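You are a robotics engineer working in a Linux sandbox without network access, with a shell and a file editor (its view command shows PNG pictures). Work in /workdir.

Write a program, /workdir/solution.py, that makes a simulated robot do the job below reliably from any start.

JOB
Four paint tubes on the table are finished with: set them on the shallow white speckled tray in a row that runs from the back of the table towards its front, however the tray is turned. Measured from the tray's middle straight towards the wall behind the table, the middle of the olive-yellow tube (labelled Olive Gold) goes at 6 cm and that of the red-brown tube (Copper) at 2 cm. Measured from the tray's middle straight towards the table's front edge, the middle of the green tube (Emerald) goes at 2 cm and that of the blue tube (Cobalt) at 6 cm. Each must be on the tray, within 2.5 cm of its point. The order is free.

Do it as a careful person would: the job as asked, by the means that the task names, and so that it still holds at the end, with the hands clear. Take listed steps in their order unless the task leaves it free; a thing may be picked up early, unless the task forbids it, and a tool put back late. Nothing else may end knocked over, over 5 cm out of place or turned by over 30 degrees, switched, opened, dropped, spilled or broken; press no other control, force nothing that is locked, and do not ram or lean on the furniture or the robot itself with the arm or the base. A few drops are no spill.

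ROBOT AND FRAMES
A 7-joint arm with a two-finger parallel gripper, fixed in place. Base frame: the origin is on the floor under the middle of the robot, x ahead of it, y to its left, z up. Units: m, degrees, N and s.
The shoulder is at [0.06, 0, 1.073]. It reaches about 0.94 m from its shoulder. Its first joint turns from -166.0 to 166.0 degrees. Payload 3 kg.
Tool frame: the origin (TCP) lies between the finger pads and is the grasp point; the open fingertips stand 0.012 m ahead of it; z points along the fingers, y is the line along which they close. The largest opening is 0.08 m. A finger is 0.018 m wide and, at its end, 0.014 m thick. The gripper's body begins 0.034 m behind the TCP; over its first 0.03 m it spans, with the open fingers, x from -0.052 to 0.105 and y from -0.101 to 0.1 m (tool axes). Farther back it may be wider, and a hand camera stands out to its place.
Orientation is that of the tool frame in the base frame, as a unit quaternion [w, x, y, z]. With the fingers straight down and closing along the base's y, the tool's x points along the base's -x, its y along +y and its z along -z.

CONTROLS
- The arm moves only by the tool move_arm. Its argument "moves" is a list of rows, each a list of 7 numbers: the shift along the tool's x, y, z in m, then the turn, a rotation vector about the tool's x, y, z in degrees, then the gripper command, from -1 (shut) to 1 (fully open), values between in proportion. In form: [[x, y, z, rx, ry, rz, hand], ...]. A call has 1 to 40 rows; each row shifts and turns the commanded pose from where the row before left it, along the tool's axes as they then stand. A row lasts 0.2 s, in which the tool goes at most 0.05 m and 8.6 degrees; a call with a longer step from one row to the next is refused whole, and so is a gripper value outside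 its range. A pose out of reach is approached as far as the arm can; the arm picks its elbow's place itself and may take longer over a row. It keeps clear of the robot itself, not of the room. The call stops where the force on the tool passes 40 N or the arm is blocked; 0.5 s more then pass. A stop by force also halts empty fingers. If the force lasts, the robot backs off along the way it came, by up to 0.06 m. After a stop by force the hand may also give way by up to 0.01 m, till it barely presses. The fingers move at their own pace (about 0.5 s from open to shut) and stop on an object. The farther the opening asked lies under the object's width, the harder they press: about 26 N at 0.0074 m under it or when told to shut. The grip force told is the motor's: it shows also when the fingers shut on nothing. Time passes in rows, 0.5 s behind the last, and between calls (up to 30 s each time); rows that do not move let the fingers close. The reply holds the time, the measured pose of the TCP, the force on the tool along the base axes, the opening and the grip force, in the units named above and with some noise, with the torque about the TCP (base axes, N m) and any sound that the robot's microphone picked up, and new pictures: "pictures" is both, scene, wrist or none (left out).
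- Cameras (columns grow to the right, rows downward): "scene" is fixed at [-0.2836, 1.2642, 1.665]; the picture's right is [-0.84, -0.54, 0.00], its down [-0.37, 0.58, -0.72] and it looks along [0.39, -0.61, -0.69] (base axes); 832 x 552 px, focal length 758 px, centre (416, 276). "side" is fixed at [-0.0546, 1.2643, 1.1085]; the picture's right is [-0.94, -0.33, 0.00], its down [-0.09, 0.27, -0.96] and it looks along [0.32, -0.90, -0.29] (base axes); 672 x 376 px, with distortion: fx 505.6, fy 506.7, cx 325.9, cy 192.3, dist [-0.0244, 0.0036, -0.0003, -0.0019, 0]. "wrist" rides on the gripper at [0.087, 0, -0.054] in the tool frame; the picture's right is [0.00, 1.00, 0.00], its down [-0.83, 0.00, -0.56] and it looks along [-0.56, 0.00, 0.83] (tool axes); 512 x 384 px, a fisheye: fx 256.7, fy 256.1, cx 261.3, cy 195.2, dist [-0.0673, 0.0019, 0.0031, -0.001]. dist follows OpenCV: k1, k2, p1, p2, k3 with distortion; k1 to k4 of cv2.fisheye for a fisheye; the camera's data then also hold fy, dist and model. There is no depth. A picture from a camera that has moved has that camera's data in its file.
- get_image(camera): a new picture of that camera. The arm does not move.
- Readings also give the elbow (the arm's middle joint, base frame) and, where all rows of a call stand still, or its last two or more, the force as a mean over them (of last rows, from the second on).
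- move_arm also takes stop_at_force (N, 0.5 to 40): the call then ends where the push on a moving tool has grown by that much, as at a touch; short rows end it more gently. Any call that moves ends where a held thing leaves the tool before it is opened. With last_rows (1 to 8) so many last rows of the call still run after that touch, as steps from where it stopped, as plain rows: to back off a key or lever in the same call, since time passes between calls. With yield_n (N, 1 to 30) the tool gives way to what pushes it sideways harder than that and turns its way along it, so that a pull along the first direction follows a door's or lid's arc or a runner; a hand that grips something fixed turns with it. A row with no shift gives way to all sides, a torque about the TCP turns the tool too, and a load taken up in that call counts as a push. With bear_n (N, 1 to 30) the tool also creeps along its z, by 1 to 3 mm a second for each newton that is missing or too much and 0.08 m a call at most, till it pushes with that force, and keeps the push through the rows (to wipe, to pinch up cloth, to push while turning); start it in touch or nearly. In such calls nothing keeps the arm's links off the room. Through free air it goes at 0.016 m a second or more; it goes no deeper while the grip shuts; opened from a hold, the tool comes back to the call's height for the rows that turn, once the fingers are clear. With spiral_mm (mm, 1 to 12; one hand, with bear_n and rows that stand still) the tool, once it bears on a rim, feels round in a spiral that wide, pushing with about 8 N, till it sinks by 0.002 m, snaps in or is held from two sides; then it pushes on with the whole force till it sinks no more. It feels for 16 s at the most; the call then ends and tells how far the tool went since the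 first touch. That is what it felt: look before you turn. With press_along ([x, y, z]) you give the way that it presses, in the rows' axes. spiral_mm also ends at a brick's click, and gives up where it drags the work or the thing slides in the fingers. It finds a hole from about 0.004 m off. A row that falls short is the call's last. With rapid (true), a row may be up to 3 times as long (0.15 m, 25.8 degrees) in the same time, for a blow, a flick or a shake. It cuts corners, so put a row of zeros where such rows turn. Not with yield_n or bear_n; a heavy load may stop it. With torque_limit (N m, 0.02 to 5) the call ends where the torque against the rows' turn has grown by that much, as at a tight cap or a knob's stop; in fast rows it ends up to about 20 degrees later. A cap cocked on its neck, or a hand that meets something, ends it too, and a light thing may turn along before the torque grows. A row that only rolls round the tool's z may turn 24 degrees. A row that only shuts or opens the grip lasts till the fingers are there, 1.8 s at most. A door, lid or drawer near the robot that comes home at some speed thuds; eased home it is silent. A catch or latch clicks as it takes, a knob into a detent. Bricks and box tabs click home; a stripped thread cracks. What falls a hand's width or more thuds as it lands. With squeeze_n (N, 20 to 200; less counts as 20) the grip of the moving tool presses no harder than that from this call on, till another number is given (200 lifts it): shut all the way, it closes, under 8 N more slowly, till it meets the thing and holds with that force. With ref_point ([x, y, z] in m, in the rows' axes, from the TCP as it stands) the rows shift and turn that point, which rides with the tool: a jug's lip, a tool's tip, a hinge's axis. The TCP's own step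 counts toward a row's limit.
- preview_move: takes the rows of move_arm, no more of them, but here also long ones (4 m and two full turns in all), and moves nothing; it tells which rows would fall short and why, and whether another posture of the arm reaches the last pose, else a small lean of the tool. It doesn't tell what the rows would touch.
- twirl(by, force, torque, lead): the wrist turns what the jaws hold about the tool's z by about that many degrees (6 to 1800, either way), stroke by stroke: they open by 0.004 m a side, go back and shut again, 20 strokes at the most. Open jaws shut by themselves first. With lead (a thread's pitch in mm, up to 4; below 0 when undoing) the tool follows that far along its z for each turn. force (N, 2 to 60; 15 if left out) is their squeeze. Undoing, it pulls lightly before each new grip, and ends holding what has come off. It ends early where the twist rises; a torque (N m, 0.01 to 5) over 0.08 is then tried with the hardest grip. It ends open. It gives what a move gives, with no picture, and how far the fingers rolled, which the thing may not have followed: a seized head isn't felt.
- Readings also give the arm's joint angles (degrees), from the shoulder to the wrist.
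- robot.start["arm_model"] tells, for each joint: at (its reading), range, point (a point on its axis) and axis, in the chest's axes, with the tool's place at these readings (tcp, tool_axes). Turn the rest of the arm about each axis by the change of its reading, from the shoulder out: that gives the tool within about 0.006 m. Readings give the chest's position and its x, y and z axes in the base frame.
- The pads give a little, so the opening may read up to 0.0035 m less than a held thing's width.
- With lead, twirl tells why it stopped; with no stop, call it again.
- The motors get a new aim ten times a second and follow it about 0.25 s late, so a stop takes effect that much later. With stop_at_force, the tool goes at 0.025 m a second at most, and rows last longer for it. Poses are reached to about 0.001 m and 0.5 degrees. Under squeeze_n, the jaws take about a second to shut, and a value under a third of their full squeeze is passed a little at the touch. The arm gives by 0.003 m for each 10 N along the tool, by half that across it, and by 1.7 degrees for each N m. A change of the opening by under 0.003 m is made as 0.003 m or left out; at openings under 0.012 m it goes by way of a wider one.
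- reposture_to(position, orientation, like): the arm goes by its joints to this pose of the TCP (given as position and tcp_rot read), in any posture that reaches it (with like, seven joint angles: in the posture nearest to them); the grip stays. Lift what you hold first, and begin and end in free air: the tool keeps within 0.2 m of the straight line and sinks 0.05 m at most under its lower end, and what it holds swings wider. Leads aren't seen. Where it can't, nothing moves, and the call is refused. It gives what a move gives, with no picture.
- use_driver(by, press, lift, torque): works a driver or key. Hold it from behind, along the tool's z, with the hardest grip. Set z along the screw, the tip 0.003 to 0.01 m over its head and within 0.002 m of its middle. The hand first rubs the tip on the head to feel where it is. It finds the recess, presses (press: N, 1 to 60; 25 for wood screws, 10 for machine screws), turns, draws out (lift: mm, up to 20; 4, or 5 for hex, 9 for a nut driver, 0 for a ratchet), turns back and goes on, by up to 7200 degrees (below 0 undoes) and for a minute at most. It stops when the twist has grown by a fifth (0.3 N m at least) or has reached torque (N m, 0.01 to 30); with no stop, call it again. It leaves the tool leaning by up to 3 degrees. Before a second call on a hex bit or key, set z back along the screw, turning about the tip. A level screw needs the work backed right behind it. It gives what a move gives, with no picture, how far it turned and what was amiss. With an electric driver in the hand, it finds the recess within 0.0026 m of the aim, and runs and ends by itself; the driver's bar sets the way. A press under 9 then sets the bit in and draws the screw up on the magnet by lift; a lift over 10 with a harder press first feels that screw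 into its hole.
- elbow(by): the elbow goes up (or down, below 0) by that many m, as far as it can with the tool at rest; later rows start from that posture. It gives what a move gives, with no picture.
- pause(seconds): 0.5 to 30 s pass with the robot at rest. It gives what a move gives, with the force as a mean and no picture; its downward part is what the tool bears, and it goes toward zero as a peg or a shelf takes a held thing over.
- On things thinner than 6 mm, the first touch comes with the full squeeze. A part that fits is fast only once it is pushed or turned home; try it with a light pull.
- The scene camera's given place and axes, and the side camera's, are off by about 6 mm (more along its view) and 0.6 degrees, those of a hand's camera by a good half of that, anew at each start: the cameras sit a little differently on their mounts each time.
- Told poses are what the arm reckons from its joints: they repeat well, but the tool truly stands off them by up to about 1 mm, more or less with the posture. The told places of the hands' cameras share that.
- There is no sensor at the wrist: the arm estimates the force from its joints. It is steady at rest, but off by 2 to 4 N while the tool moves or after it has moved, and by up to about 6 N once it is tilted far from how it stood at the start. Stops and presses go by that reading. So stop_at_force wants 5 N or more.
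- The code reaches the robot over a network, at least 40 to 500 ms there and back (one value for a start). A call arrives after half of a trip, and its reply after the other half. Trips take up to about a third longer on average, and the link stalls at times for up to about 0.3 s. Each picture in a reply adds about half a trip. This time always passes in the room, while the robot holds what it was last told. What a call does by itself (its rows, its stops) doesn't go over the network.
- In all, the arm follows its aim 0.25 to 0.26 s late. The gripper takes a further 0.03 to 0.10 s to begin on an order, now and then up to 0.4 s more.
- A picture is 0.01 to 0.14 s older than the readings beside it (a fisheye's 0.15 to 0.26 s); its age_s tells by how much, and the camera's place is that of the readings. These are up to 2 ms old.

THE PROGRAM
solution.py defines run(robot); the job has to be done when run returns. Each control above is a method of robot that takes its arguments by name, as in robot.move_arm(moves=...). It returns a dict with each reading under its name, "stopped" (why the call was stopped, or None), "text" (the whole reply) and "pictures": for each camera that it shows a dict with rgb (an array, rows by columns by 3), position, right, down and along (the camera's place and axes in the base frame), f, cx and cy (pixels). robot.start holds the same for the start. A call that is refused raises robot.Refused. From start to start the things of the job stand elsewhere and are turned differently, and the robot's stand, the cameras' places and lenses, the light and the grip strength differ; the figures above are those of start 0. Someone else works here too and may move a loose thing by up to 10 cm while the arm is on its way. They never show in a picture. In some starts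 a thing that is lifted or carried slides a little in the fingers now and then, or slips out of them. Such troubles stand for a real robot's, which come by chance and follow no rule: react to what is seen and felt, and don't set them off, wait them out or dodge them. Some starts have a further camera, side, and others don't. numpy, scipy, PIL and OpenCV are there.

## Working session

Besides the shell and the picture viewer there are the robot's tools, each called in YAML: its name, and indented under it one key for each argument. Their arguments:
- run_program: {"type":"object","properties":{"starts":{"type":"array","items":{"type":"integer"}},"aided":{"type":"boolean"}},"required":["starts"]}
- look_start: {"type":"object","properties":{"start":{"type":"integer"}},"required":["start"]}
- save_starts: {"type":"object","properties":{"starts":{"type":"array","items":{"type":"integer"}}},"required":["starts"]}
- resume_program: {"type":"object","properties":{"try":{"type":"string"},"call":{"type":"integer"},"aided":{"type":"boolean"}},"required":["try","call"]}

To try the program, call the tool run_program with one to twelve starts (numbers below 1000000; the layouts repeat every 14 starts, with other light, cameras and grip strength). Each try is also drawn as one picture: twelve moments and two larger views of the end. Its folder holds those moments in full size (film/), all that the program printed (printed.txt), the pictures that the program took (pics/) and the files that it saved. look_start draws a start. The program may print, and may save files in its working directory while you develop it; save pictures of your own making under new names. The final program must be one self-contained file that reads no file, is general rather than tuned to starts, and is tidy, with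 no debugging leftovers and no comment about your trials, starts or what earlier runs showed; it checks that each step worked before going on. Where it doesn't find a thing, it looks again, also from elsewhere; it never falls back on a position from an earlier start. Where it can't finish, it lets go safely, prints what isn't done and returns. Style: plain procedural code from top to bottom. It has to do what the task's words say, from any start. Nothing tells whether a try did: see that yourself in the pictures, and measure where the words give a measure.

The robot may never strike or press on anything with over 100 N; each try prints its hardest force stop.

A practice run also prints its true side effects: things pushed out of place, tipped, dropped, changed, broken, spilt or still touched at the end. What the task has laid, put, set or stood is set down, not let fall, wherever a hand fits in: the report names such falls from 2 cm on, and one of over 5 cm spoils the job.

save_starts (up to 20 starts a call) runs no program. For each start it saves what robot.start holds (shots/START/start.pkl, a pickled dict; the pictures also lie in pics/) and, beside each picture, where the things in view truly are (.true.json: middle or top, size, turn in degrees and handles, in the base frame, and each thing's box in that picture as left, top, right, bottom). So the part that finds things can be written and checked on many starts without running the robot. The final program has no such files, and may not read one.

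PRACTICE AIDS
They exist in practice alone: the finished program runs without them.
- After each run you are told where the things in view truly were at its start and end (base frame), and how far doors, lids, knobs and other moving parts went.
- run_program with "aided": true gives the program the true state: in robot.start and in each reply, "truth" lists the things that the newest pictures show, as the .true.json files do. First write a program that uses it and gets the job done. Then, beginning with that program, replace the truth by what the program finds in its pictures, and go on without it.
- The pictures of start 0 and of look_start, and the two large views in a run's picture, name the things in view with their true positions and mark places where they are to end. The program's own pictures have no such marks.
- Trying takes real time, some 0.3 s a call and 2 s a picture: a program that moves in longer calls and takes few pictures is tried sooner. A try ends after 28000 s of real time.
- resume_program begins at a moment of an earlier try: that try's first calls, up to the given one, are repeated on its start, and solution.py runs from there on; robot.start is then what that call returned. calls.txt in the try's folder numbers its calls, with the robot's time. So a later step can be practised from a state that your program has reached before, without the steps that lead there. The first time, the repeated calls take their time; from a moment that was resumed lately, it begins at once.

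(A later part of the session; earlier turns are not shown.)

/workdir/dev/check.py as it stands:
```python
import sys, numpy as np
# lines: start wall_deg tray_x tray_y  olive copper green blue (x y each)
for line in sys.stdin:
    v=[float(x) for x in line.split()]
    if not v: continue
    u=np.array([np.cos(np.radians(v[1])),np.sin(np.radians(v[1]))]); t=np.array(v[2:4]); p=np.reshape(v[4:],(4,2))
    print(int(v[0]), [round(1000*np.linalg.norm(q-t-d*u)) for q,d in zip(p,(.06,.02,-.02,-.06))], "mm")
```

run_program:
  starts: [107,108,109,110,111,112,113,114,115,116,117,118]

```text
start 107: the program ran to its end; ended at 123 s after 64 calls; force stops 0; side effects: none; picture: runs/017_start107/film.png
truly, at the start (base frame, m): paint tube middle [0.061, 0.71, 0.767], turned 90.0 degrees; wipes tub lid middle [0.197, 0.675, 0.765], turned 0.0 degrees; paint tube middle [0.442, 0.703, 0.767], turned 93.0 degrees; paint tube middle [0.061, 0.61, 0.767], turned 90.0 degrees; paint tube middle [0.442, 0.606, 0.767], turned 94.0 degrees; tube cap middle [0.404, 0.603, 0.772], turned 94.0 degrees; tube cap middle [0.023, 0.61, 0.772], turned 90.0 degrees; tube cap middle [0.404, 0.701, 0.772], turned 93.0 degrees
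truly, at the end (base frame, m): paint tube middle [0.196, 0.741, 0.777], turned 90.0 degrees; wipes tub lid middle [0.197, 0.675, 0.765], turned 0.0 degrees; paint tube middle [0.196, 0.697, 0.777], turned 90.0 degrees; paint tube middle [0.196, 0.655, 0.777], turned 91.0 degrees; paint tube middle [0.196, 0.612, 0.777], turned 91.0 degrees; tube cap middle [0.157, 0.697, 0.782], turned 90.0 degrees; tube cap middle [0.158, 0.654, 0.782], turned 91.0 degrees; tube cap middle [0.157, 0.612, 0.782], turned 91.0 degrees; tube cap middle [0.157, 0.741, 0.782], turned 90.0 degrees; steel ruler middle [-0.14, 0.81, 0.761], turned 2.0 degrees; pencil middle [-0.12, 0.855, 0.763], turned -3.0 degrees; half pan middle [0.227, 1.044, 0.769], turned 10.0 degrees; half pan middle [0.246, 1.05, 0.768], turned -2.0 degrees; clear plastic bag middle [0.232, 1.07, 0.77]; watercolour paper sheet middle [-0.1, 0.945, 0.76], its own corners [[-0.188, 0.879, 0.76], [-0.008, 0.886, 0.76], [-0.012, 1.011, 0.76], [-0.192, 1.004, 0.76]], 100% lying open
truly, parts that move: mixing flap turns from 0 (shut) to 184 (open) degrees: 184 at the start, 184 to 184 on the way, 184 at the end; paper tin lid turns from 0 (shut) to 150 (open) degrees: -0 at the start, -0 to -0 on the way, -0 at the end
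Done: all four tubes lie in their places on the tray.

start 108: the program ran to its end; ended at 211 s after 117 calls; force stops 0; side effects: none; picture: runs/017_start108/film.png
truly, at the start (base frame, m): paint tube middle [0.011, 0.71, 0.767], turned 90.0 degrees; wipes tub lid middle [0.159, 0.679, 0.765], turned 0.0 degrees; paint tube middle [0.392, 0.703, 0.767], turned 93.0 degrees; paint tube middle [0.011, 0.61, 0.767], turned 90.0 degrees; paint tube middle [0.392, 0.606, 0.767], turned 94.0 degrees; tube cap middle [0.354, 0.603, 0.772], turned 94.0 degrees; tube cap middle [-0.027, 0.61, 0.772], turned 90.0 degrees
truly, at the end (base frame, m): paint tube middle [0.158, 0.744, 0.777], turned 89.0 degrees; wipes tub lid middle [0.159, 0.68, 0.765], turned 0.0 degrees; paint tube middle [0.157, 0.702, 0.777], turned 91.0 degrees; paint tube middle [0.156, 0.656, 0.777], turned -90.0 degrees; paint tube middle [0.156, 0.613, 0.777], turned 90.0 degrees; tube cap middle [0.119, 0.702, 0.782], turned 91.0 degrees; tube cap middle [0.118, 0.656, 0.782], turned -90.0 degrees; tube cap middle [0.118, 0.613, 0.782], turned 90.0 degrees; tube cap middle [0.12, 0.745, 0.782], turned 89.0 degrees; half pan middle [0.177, 1.044, 0.769], turned 10.0 degrees; half pan middle [0.196, 1.05, 0.768], turned -2.0 degrees; steel ruler middle [-0.19, 0.81, 0.761], turned 2.0 degrees; pencil middle [-0.17, 0.855, 0.763], turned -3.0 degrees; half pan middle [0.167, 1.062, 0.768], turned 10.0 degrees; clear plastic bag middle [0.182, 1.07, 0.77]; half pan middle [0.187, 1.07, 0.769], turned 0.0 degrees
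truly, parts that move: mixing flap turns from 0 (shut) to 184 (open) degrees: 184 at the start, 184 to 184 on the way, 184 at the end
The blue tube slipped out of the fingers.
The green tube slipped out of the fingers.
The olive-yellow tube slipped out of the fingers.
The olive-yellow tube slipped out of the fingers.
The olive-yellow tube slipped out of the fingers.
Done: all four tubes lie in their places on the tray.

start 109: the program ran to its end; ended at 138 s after 64 calls; force stops 0; side effects: none; picture: runs/017_start109/film.png
truly, at the start (base frame, m): paint tube middle [0.404, 0.459, 0.767], turned 45.0 degrees; wipes tub lid middle [0.547, 0.257, 0.765], turned -45.0 degrees; paint tube middle [0.668, 0.184, 0.767], turned 48.0 degrees; paint tube middle [0.333, 0.388, 0.767], turned 45.0 degrees; paint tube middle [0.6, 0.116, 0.767], turned 49.0 degrees; tube cap middle [0.306, 0.415, 0.772], turned 45.0 degrees; tube cap middle [0.377, 0.486, 0.772], turned 45.0 degrees; steel ruler middle [0.332, 0.672, 0.761], turned -43.0 degrees; pencil middle [0.379, 0.689, 0.763], turned -48.0 degrees; tube cap middle [0.571, 0.141, 0.772], turned 49.0 degrees; tube cap middle [0.64, 0.21, 0.772], turned 48.0 degrees; watercolour paper sheet middle [0.456, 0.739, 0.76], its own corners [[0.348, 0.755, 0.76], [0.479, 0.632, 0.76], [0.565, 0.723, 0.76], [0.433, 0.846, 0.76]], 100% lying open
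truly, at the end (base frame, m): paint tube middle [0.595, 0.304, 0.777], turned 45.0 degrees; wipes tub lid middle [0.547, 0.257, 0.765], turned -45.0 degrees; paint tube middle [0.562, 0.273, 0.777], turned 46.0 degrees; paint tube middle [0.533, 0.242, 0.777], turned 45.0 degrees; paint tube middle [0.503, 0.213, 0.777], turned 45.0 degrees; tube cap middle [0.535, 0.299, 0.782], turned 46.0 degrees; tube cap middle [0.506, 0.269, 0.782], turned 45.0 degrees; tube cap middle [0.476, 0.24, 0.782], turned 45.0 degrees; tube cap middle [0.567, 0.331, 0.782], turned 45.0 degrees; mixing flap middle [0.913, 0.374, 0.773], turned to 184.0 degrees (shut 0.0, open 184.0); half pan middle [0.758, 0.578, 0.769], turned -35.0 degrees; half pan middle [0.775, 0.568, 0.768], turned -47.0 degrees; clear plastic bag middle [0.78, 0.593, 0.77]; half pan middle [0.783, 0.59, 0.769], turned -45.0 degrees; half pan middle [0.915, 0.443, 0.77], turned -48.0 degrees
truly, parts that move: mixing flap turns from 0 (shut) to 184 (open) degrees: 184 at the start, 184 to 184 on the way, 184 at the end; paper tin lid turns from 0 (shut) to 150 (open) degrees: -0 at the start, -0 to -0 on the way, -0 at the end
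Done: all four tubes lie in their places on the tray.

start 110: the program ran to its end; ended at 199 s after 89 calls; force stops 0; side effects: none; picture: runs/017_start110/film.png
truly, at the start (base frame, m): paint tube middle [0.011, 0.71, 0.767], turned 90.0 degrees; wipes tub lid middle [0.224, 0.694, 0.765], turned 0.0 degrees; paint tube middle [0.392, 0.703, 0.767], turned 93.0 degrees; paint tube middle [0.011, 0.61, 0.767], turned 90.0 degrees; paint tube middle [0.392, 0.606, 0.767], turned 94.0 degrees; tube cap middle [0.354, 0.603, 0.772], turned 94.0 degrees; tube cap middle [0.354, 0.701, 0.772], turned 93.0 degrees; tube cap middle [-0.027, 0.61, 0.772], turned 90.0 degrees
truly, at the end (base frame, m): paint tube middle [0.225, 0.758, 0.777], turned 89.0 degrees; wipes tub lid middle [0.224, 0.694, 0.765], turned 0.0 degrees; paint tube middle [0.226, 0.714, 0.777], turned 90.0 degrees; paint tube middle [0.225, 0.67, 0.777], turned 90.0 degrees; paint tube middle [0.224, 0.628, 0.777], turned 90.0 degrees; tube cap middle [0.187, 0.714, 0.782], turned 90.0 degrees; tube cap middle [0.187, 0.67, 0.782], turned 90.0 degrees; tube cap middle [0.186, 0.758, 0.782], turned 89.0 degrees; tube cap middle [0.185, 0.627, 0.782], turned 90.0 degrees; half pan middle [0.177, 1.044, 0.769], turned 10.0 degrees; half pan middle [0.196, 1.05, 0.768], turned -2.0 degrees; half pan middle [0.167, 1.062, 0.768], turned 10.0 degrees; mixing flap middle [0.431, 1.009, 0.773], turned to 184.0 degrees (shut 0.0, open 184.0); clear plastic bag middle [0.182, 1.07, 0.77]; half pan middle [0.187, 1.07, 0.769], turned 0.0 degrees; half pan middle [0.166, 1.087, 0.769], turned 30.0 degrees
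truly, parts that move: mixing flap turns from 0 (shut) to 184 (open) degrees: 184 at the start, 184 to 184 on the way, 184 at the end
The blue tube slipped out of the fingers.
The green tube slipped out of the fingers.
Done: all four tubes lie in their places on the tray.

start 111: the program ran to its end; ended at 121 s after 64 calls; force stops 0; side effects: none; picture: runs/017_start111/film.png
truly, at the start (base frame, m): paint tube middle [0.061, 0.66, 0.767], turned 90.0 degrees; wipes tub lid middle [0.25, 0.576, 0.765], turned 0.0 degrees; paint tube middle [0.442, 0.653, 0.767], turned 93.0 degrees; paint tube middle [0.061, 0.56, 0.767], turned 90.0 degrees; paint tube middle [0.442, 0.556, 0.767], turned 94.0 degrees; tube cap middle [0.404, 0.553, 0.772], turned 94.0 degrees; tube cap middle [0.404, 0.651, 0.772], turned 93.0 degrees
truly, at the end (base frame, m): paint tube middle [0.25, 0.641, 0.777], turned 90.0 degrees; wipes tub lid middle [0.25, 0.576, 0.765], turned 0.0 degrees; paint tube middle [0.251, 0.599, 0.777], turned 90.0 degrees; paint tube middle [0.25, 0.555, 0.777], turned 91.0 degrees; paint tube middle [0.251, 0.513, 0.777], turned 90.0 degrees; tube cap middle [0.213, 0.599, 0.782], turned 90.0 degrees; tube cap middle [0.212, 0.554, 0.782], turned 91.0 degrees; tube cap middle [0.213, 0.512, 0.782], turned 90.0 degrees; tube cap middle [0.212, 0.641, 0.782], turned 90.0 degrees
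truly, parts that move: mixing flap turns from 0 (shut) to 184 (open) degrees: 184 at the start, 184 to 184 on the way, 184 at the end; paper tin lid turns from 0 (shut) to 150 (open) degrees: -0 at the start, -0 to -0 on the way, -0 at the end
Done: all four tubes lie in their places on the tray.

start 112: the program ran to its end; ended at 130 s after 64 calls; force stops 0; side effects: none; picture: runs/017_start112/film.png
truly, at the start (base frame, m): paint tube middle [0.011, 0.71, 0.767], turned 90.0 degrees; wipes tub lid middle [0.261, 0.633, 0.765], turned 0.0 degrees; paint tube middle [0.392, 0.703, 0.767], turned 93.0 degrees; paint tube middle [0.011, 0.61, 0.767], turned 90.0 degrees; paint tube middle [0.392, 0.606, 0.767], turned 94.0 degrees; tube cap middle [-0.027, 0.61, 0.772], turned 90.0 degrees; tube cap middle [-0.027, 0.71, 0.772], turned 90.0 degrees; steel ruler middle [-0.19, 0.81, 0.761], turned 2.0 degrees
truly, at the end (base frame, m): paint tube middle [0.261, 0.699, 0.777], turned 90.0 degrees; wipes tub lid middle [0.261, 0.633, 0.765], turned 0.0 degrees; paint tube middle [0.262, 0.656, 0.777], turned 90.0 degrees; paint tube middle [0.261, 0.614, 0.777], turned 90.0 degrees; paint tube middle [0.263, 0.57, 0.777], turned 90.0 degrees; tube cap middle [0.223, 0.614, 0.782], turned 90.0 degrees; tube cap middle [0.223, 0.656, 0.782], turned 90.0 degrees; tube cap middle [0.225, 0.57, 0.782], turned 90.0 degrees; tube cap middle [0.223, 0.699, 0.782], turned 90.0 degrees; mixing flap middle [0.431, 1.009, 0.773], turned to 184.0 degrees (shut 0.0, open 184.0)
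truly, parts that move: mixing flap turns from 0 (shut) to 184 (open) degrees: 184 at the start, 184 to 184 on the way, 184 at the end; paper tin lid turns from 0 (shut) to 150 (open) degrees: -0 at the start, -0 to -0 on the way, -0 at the end
Done: all four tubes lie in their places on the tray.

start 113: the program ran to its end; ended at 141 s after 72 calls; force stops 0; side effects: none; picture: runs/017_start113/film.png
truly, at the start (base frame, m): paint tube middle [0.011, 0.61, 0.767], turned 90.0 degrees; wipes tub lid middle [0.193, 0.498, 0.765], turned 0.0 degrees; paint tube middle [0.392, 0.603, 0.767], turned 93.0 degrees; paint tube middle [0.011, 0.51, 0.767], turned 90.0 degrees; paint tube middle [0.392, 0.506, 0.767], turned 94.0 degrees; tube cap middle [0.354, 0.503, 0.772], turned 94.0 degrees; tube cap middle [0.354, 0.601, 0.772], turned 93.0 degrees; tube cap middle [-0.027, 0.51, 0.772], turned 90.0 degrees
truly, at the end (base frame, m): paint tube middle [0.192, 0.564, 0.777], turned 90.0 degrees; wipes tub lid middle [0.193, 0.498, 0.765], turned 0.0 degrees; paint tube middle [0.19, 0.522, 0.777], turned 90.0 degrees; paint tube middle [0.192, 0.479, 0.777], turned 91.0 degrees; paint tube middle [0.191, 0.436, 0.777], turned 90.0 degrees; tube cap middle [0.154, 0.478, 0.782], turned 91.0 degrees; tube cap middle [0.152, 0.522, 0.782], turned 90.0 degrees; tube cap middle [0.153, 0.564, 0.782], turned 90.0 degrees; tube cap middle [0.153, 0.436, 0.782], turned 90.0 degrees
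truly, parts that move: mixing flap turns from 0 (shut) to 184 (open) degrees: 184 at the start, 184 to 184 on the way, 184 at the end; paper tin lid turns from 0 (shut) to 150 (open) degrees: -0 at the start, -0 to -0 on the way, -0 at the end
Done: all four tubes lie in their places on the tray.

start 114: the program ran to its end; ended at 124 s after 68 calls; force stops 0; side effects: none; picture: runs/017_start114/film.png
truly, at the start (base frame, m): paint tube middle [0.061, 0.66, 0.767], turned 90.0 degrees; wipes tub lid middle [0.262, 0.581, 0.765], turned 0.0 degrees; paint tube middle [0.442, 0.653, 0.767], turned 93.0 degrees; paint tube middle [0.061, 0.56, 0.767], turned 90.0 degrees; paint tube middle [0.442, 0.556, 0.767], turned 94.0 degrees; tube cap middle [0.404, 0.553, 0.772], turned 94.0 degrees; tube cap middle [0.404, 0.651, 0.772], turned 93.0 degrees; tube cap middle [0.023, 0.56, 0.772], turned 90.0 degrees
truly, at the end (base frame, m): paint tube middle [0.261, 0.645, 0.777], turned 89.0 degrees; wipes tub lid middle [0.262, 0.581, 0.765], turned 0.0 degrees; paint tube middle [0.261, 0.604, 0.777], turned 88.0 degrees; paint tube middle [0.26, 0.56, 0.777], turned 90.0 degrees; paint tube middle [0.259, 0.518, 0.777], turned 90.0 degrees; tube cap middle [0.222, 0.605, 0.782], turned 88.0 degrees; tube cap middle [0.222, 0.56, 0.782], turned 90.0 degrees; tube cap middle [0.223, 0.646, 0.782], turned 89.0 degrees; tube cap middle [0.221, 0.517, 0.782], turned 90.0 degrees
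truly, parts that move: mixing flap turns from 0 (shut) to 184 (open) degrees: 184 at the start, 184 to 184 on the way, 184 at the end; paper tin lid turns from 0 (shut) to 150 (open) degrees: -0 at the start, -0 to -0 on the way, -0 at the end
Done: all four tubes lie in their places on the tray.

start 115: the program ran to its end; ended at 174 s after 94 calls; force stops 0; side effects: none; picture: runs/017_start115/film.png
truly, at the start (base frame, m): paint tube middle [0.011, 0.66, 0.767], turned 90.0 degrees; wipes tub lid middle [0.238, 0.58, 0.765], turned 0.0 degrees; paint tube middle [0.392, 0.653, 0.767], turned 93.0 degrees; paint tube middle [0.011, 0.56, 0.767], turned 90.0 degrees; paint tube middle [0.392, 0.556, 0.767], turned 94.0 degrees; tube cap middle [0.354, 0.553, 0.772], turned 94.0 degrees; tube cap middle [0.354, 0.651, 0.772], turned 93.0 degrees
truly, at the end (base frame, m): paint tube middle [0.241, 0.643, 0.777], turned 89.0 degrees; wipes tub lid middle [0.238, 0.58, 0.765], turned 0.0 degrees; paint tube middle [0.237, 0.599, 0.777], turned 89.0 degrees; paint tube middle [0.236, 0.557, 0.777], turned -90.0 degrees; paint tube middle [0.237, 0.514, 0.777], turned 89.0 degrees; tube cap middle [0.199, 0.6, 0.782], turned 89.0 degrees; tube cap middle [0.198, 0.558, 0.782], turned -90.0 degrees; tube cap middle [0.202, 0.644, 0.782], turned 89.0 degrees; tube cap middle [0.198, 0.514, 0.782], turned 89.0 degrees
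truly, parts that move: mixing flap turns from 0 (shut) to 184 (open) degrees: 184 at the start, 184 to 184 on the way, 184 at the end; paper tin lid turns from 0 (shut) to 150 (open) degrees: -0 at the start, -0 to -0 on the way, -0 at the end
The green tube slipped out of the fingers.
The green tube slipped out of the fingers.
Done: all four tubes lie in their places on the tray.

start 116: the program ran to its end; ended at 128 s after 70 calls; force stops 0; side effects: none; picture: runs/017_start116/film.png
truly, at the start (base frame, m): paint tube middle [0.011, 0.66, 0.767], turned 90.0 degrees; wipes tub lid middle [0.138, 0.647, 0.766], turned 0.0 degrees; paint tube middle [0.392, 0.653, 0.767], turned 93.0 degrees; paint tube middle [0.011, 0.56, 0.767], turned 90.0 degrees; paint tube middle [0.392, 0.556, 0.767], turned 94.0 degrees; tube cap middle [0.354, 0.553, 0.772], turned 94.0 degrees; tube cap middle [0.354, 0.651, 0.772], turned 93.0 degrees
truly, at the end (base frame, m): paint tube middle [0.138, 0.711, 0.778], turned 90.0 degrees; wipes tub lid middle [0.138, 0.647, 0.766], turned 0.0 degrees; paint tube middle [0.137, 0.669, 0.778], turned 90.0 degrees; paint tube middle [0.138, 0.626, 0.778], turned 90.0 degrees; paint tube middle [0.139, 0.584, 0.777], turned 90.0 degrees; tube cap middle [0.1, 0.626, 0.783], turned 90.0 degrees; tube cap middle [0.099, 0.67, 0.783], turned 90.0 degrees; tube cap middle [0.099, 0.711, 0.783], turned 90.0 degrees; tube cap middle [0.1, 0.584, 0.782], turned 90.0 degrees; steel ruler middle [-0.19, 0.76, 0.761], turned 2.0 degrees; half pan middle [0.177, 0.994, 0.769], turned 10.0 degrees; pencil middle [-0.17, 0.805, 0.763], turned -3.0 degrees; half pan middle [0.196, 1.0, 0.768], turned -2.0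 degrees; clear plastic bag middle [0.182, 1.02, 0.77]; half pan middle [0.187, 1.02, 0.769], turned 0.0 degrees; watercolour paper sheet middle [-0.15, 0.895, 0.76], its own corners [[-0.238, 0.829, 0.76], [-0.058, 0.836, 0.76], [-0.062, 0.961, 0.76], [-0.242, 0.954, 0.76]], 100% lying open
truly, parts that move: mixing flap turns from 0 (shut) to 184 (open) degrees: 184 at the start, 184 to 184 on the way, 184 at the end; paper tin lid turns from 0 (shut) to 150 (open) degrees: -0 at the start, -0 to -0 on the way, -0 at the end
Done: all four tubes lie in their places on the tray.

start 117: the program ran to its end; ended at 149 s after 75 calls; force stops 0; side effects: none; picture: runs/017_start117/film.png
truly, at the start (base frame, m): paint tube middle [0.011, 0.71, 0.767], turned 90.0 degrees; wipes tub lid middle [0.143, 0.712, 0.766], turned 0.0 degrees; paint tube middle [0.392, 0.703, 0.767], turned 93.0 degrees; paint tube middle [0.011, 0.61, 0.767], turned 90.0 degrees; paint tube middle [0.392, 0.606, 0.767], turned 94.0 degrees; tube cap middle [0.354, 0.603, 0.772], turned 94.0 degrees; tube cap middle [-0.027, 0.61, 0.772], turned 90.0 degrees; tube cap middle [0.354, 0.701, 0.772], turned 93.0 degrees; tube cap middle [-0.027, 0.71, 0.772], turned 90.0 degrees
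truly, at the end (base frame, m): paint tube middle [0.143, 0.778, 0.778], turned 91.0 degrees; wipes tub lid middle [0.143, 0.712, 0.766], turned 0.0 degrees; paint tube middle [0.143, 0.735, 0.778], turned 90.0 degrees; paint tube middle [0.142, 0.692, 0.778], turned -90.0 degrees; paint tube middle [0.142, 0.649, 0.777], turned 90.0 degrees; tube cap middle [0.104, 0.735, 0.783], turned 90.0 degrees; tube cap middle [0.103, 0.692, 0.783], turned -90.0 degrees; tube cap middle [0.104, 0.777, 0.783], turned 91.0 degrees; tube cap middle [0.104, 0.649, 0.782], turned 90.0 degrees; half pan middle [0.177, 1.044, 0.769], turned 10.0 degrees; half pan middle [0.196, 1.05, 0.768], turned -2.0 degrees; steel ruler middle [-0.19, 0.81, 0.761], turned 2.0 degrees; pencil middle [-0.17, 0.855, 0.763], turned -3.0 degrees; clear plastic bag middle [0.182, 1.07, 0.77]; half pan middle [0.166, 1.087, 0.769], turned 30.0 degrees; watercolour paper sheet middle [-0.15, 0.945, 0.76], its own corners [[-0.238, 0.879, 0.76], [-0.058, 0.886, 0.76], [-0.062, 1.011, 0.76], [-0.242, 1.004, 0.76]], 100% lying open
truly, parts that move: mixing flap turns from 0 (shut) to 184 (open) degrees: 184 at the start, 184 to 184 on the way, 184 at the end; paper tin lid turns from 0 (shut) to 150 (open) degrees: -0 at the start, -0 to -0 on the way, -0 at the end
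The green tube slipped out of the fingers.
Done: all four tubes lie in their places on the tray.

start 118: the program ran to its end; ended at 124 s after 68 calls; force stops 0; side effects: none; picture: runs/017_start118/film.png
truly, at the start (base frame, m): paint tube middle [0.474, 0.53, 0.767], turned 45.0 degrees; wipes tub lid middle [0.554, 0.27, 0.765], turned -45.0 degrees; paint tube middle [0.739, 0.255, 0.767], turned 48.0 degrees; paint tube middle [0.404, 0.459, 0.767], turned 45.0 degrees; paint tube middle [0.67, 0.187, 0.767], turned 50.0 degrees; tube cap middle [0.641, 0.212, 0.772], turned 50.0 degrees; tube cap middle [0.71, 0.281, 0.772], turned 48.0 degrees; tube cap middle [0.377, 0.486, 0.772], turned 45.0 degrees
truly, at the end (base frame, m): paint tube middle [0.605, 0.32, 0.777], turned 45.0 degrees; wipes tub lid middle [0.555, 0.27, 0.765], turned -45.0 degrees; paint tube middle [0.574, 0.291, 0.777], turned 44.0 degrees; paint tube middle [0.544, 0.261, 0.777], turned 47.0 degrees; paint tube middle [0.513, 0.232, 0.777], turned 45.0 degrees; tube cap middle [0.516, 0.288, 0.782], turned 47.0 degrees; tube cap middle [0.547, 0.318, 0.782], turned 44.0 degrees; tube cap middle [0.486, 0.259, 0.782], turned 45.0 degrees; tube cap middle [0.577, 0.347, 0.782], turned 45.0 degrees
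truly, parts that move: mixing flap turns from 0 (shut) to 184 (open) degrees: 184 at the start, 184 to 184 on the way, 184 at the end; paper tin lid turns from 0 (shut) to 150 (open) degrees: -0 at the start, -0 to -0 on the way, -0 at the end
Done: all four tubes lie in their places on the tray.
```

```bash
cd /workdir && python dev/check.py <<'EOF'
107 90 .197 .675 .196 .741 .196 .697 .196 .655 .196 .612
108 90 .159 .68 .158 .744 .157 .702 .156 .656 .156 .613
109 45 .547 .257 .595 .304 .562 .273 .533 .242 .503 .213
110 90 .224 .694 .225 .758 .226 .714 .225 .67 .224 .628
111 90 .25 .576 .25 .641 .251 .599 .25 .555 .251 .513
112 90 .261 .633 .261 .699 .262 .656 .261 .614 .263 .57
113 90 .193 .498 .192 .564 .19 .522 .192 .479 .191 .436
114 90 .262 .581 .261 .645 .261 .604 .26 .56 .259 .518
115 90 .238 .58 .241 .643 .237 .599 .236 .557 .237 .514
116 90 .138 .647 .138 .711 .137 .669 .138 .626 .139 .584
117 90 .143 .712 .143 .778 .143 .735 .142 .692 .142 .649
118 45 .555 .27 .605 .32 .574 .291 .544 .261 .513 .232
EOF
```

```text
107 [6, 2, 1, 3] mm
108 [4, 3, 5, 8] mm
109 [7, 2, 1, 2] mm
110 [4, 2, 4, 6] mm
111 [5, 3, 1, 3] mm
112 [6, 3, 1, 4] mm
113 [6, 5, 1, 3] mm
114 [4, 3, 2, 4] mm
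115 [4, 1, 4, 6] mm
116 [4, 2, 1, 3] mm
117 [6, 3, 1, 3] mm
118 [11, 8, 6, 4] mm
```

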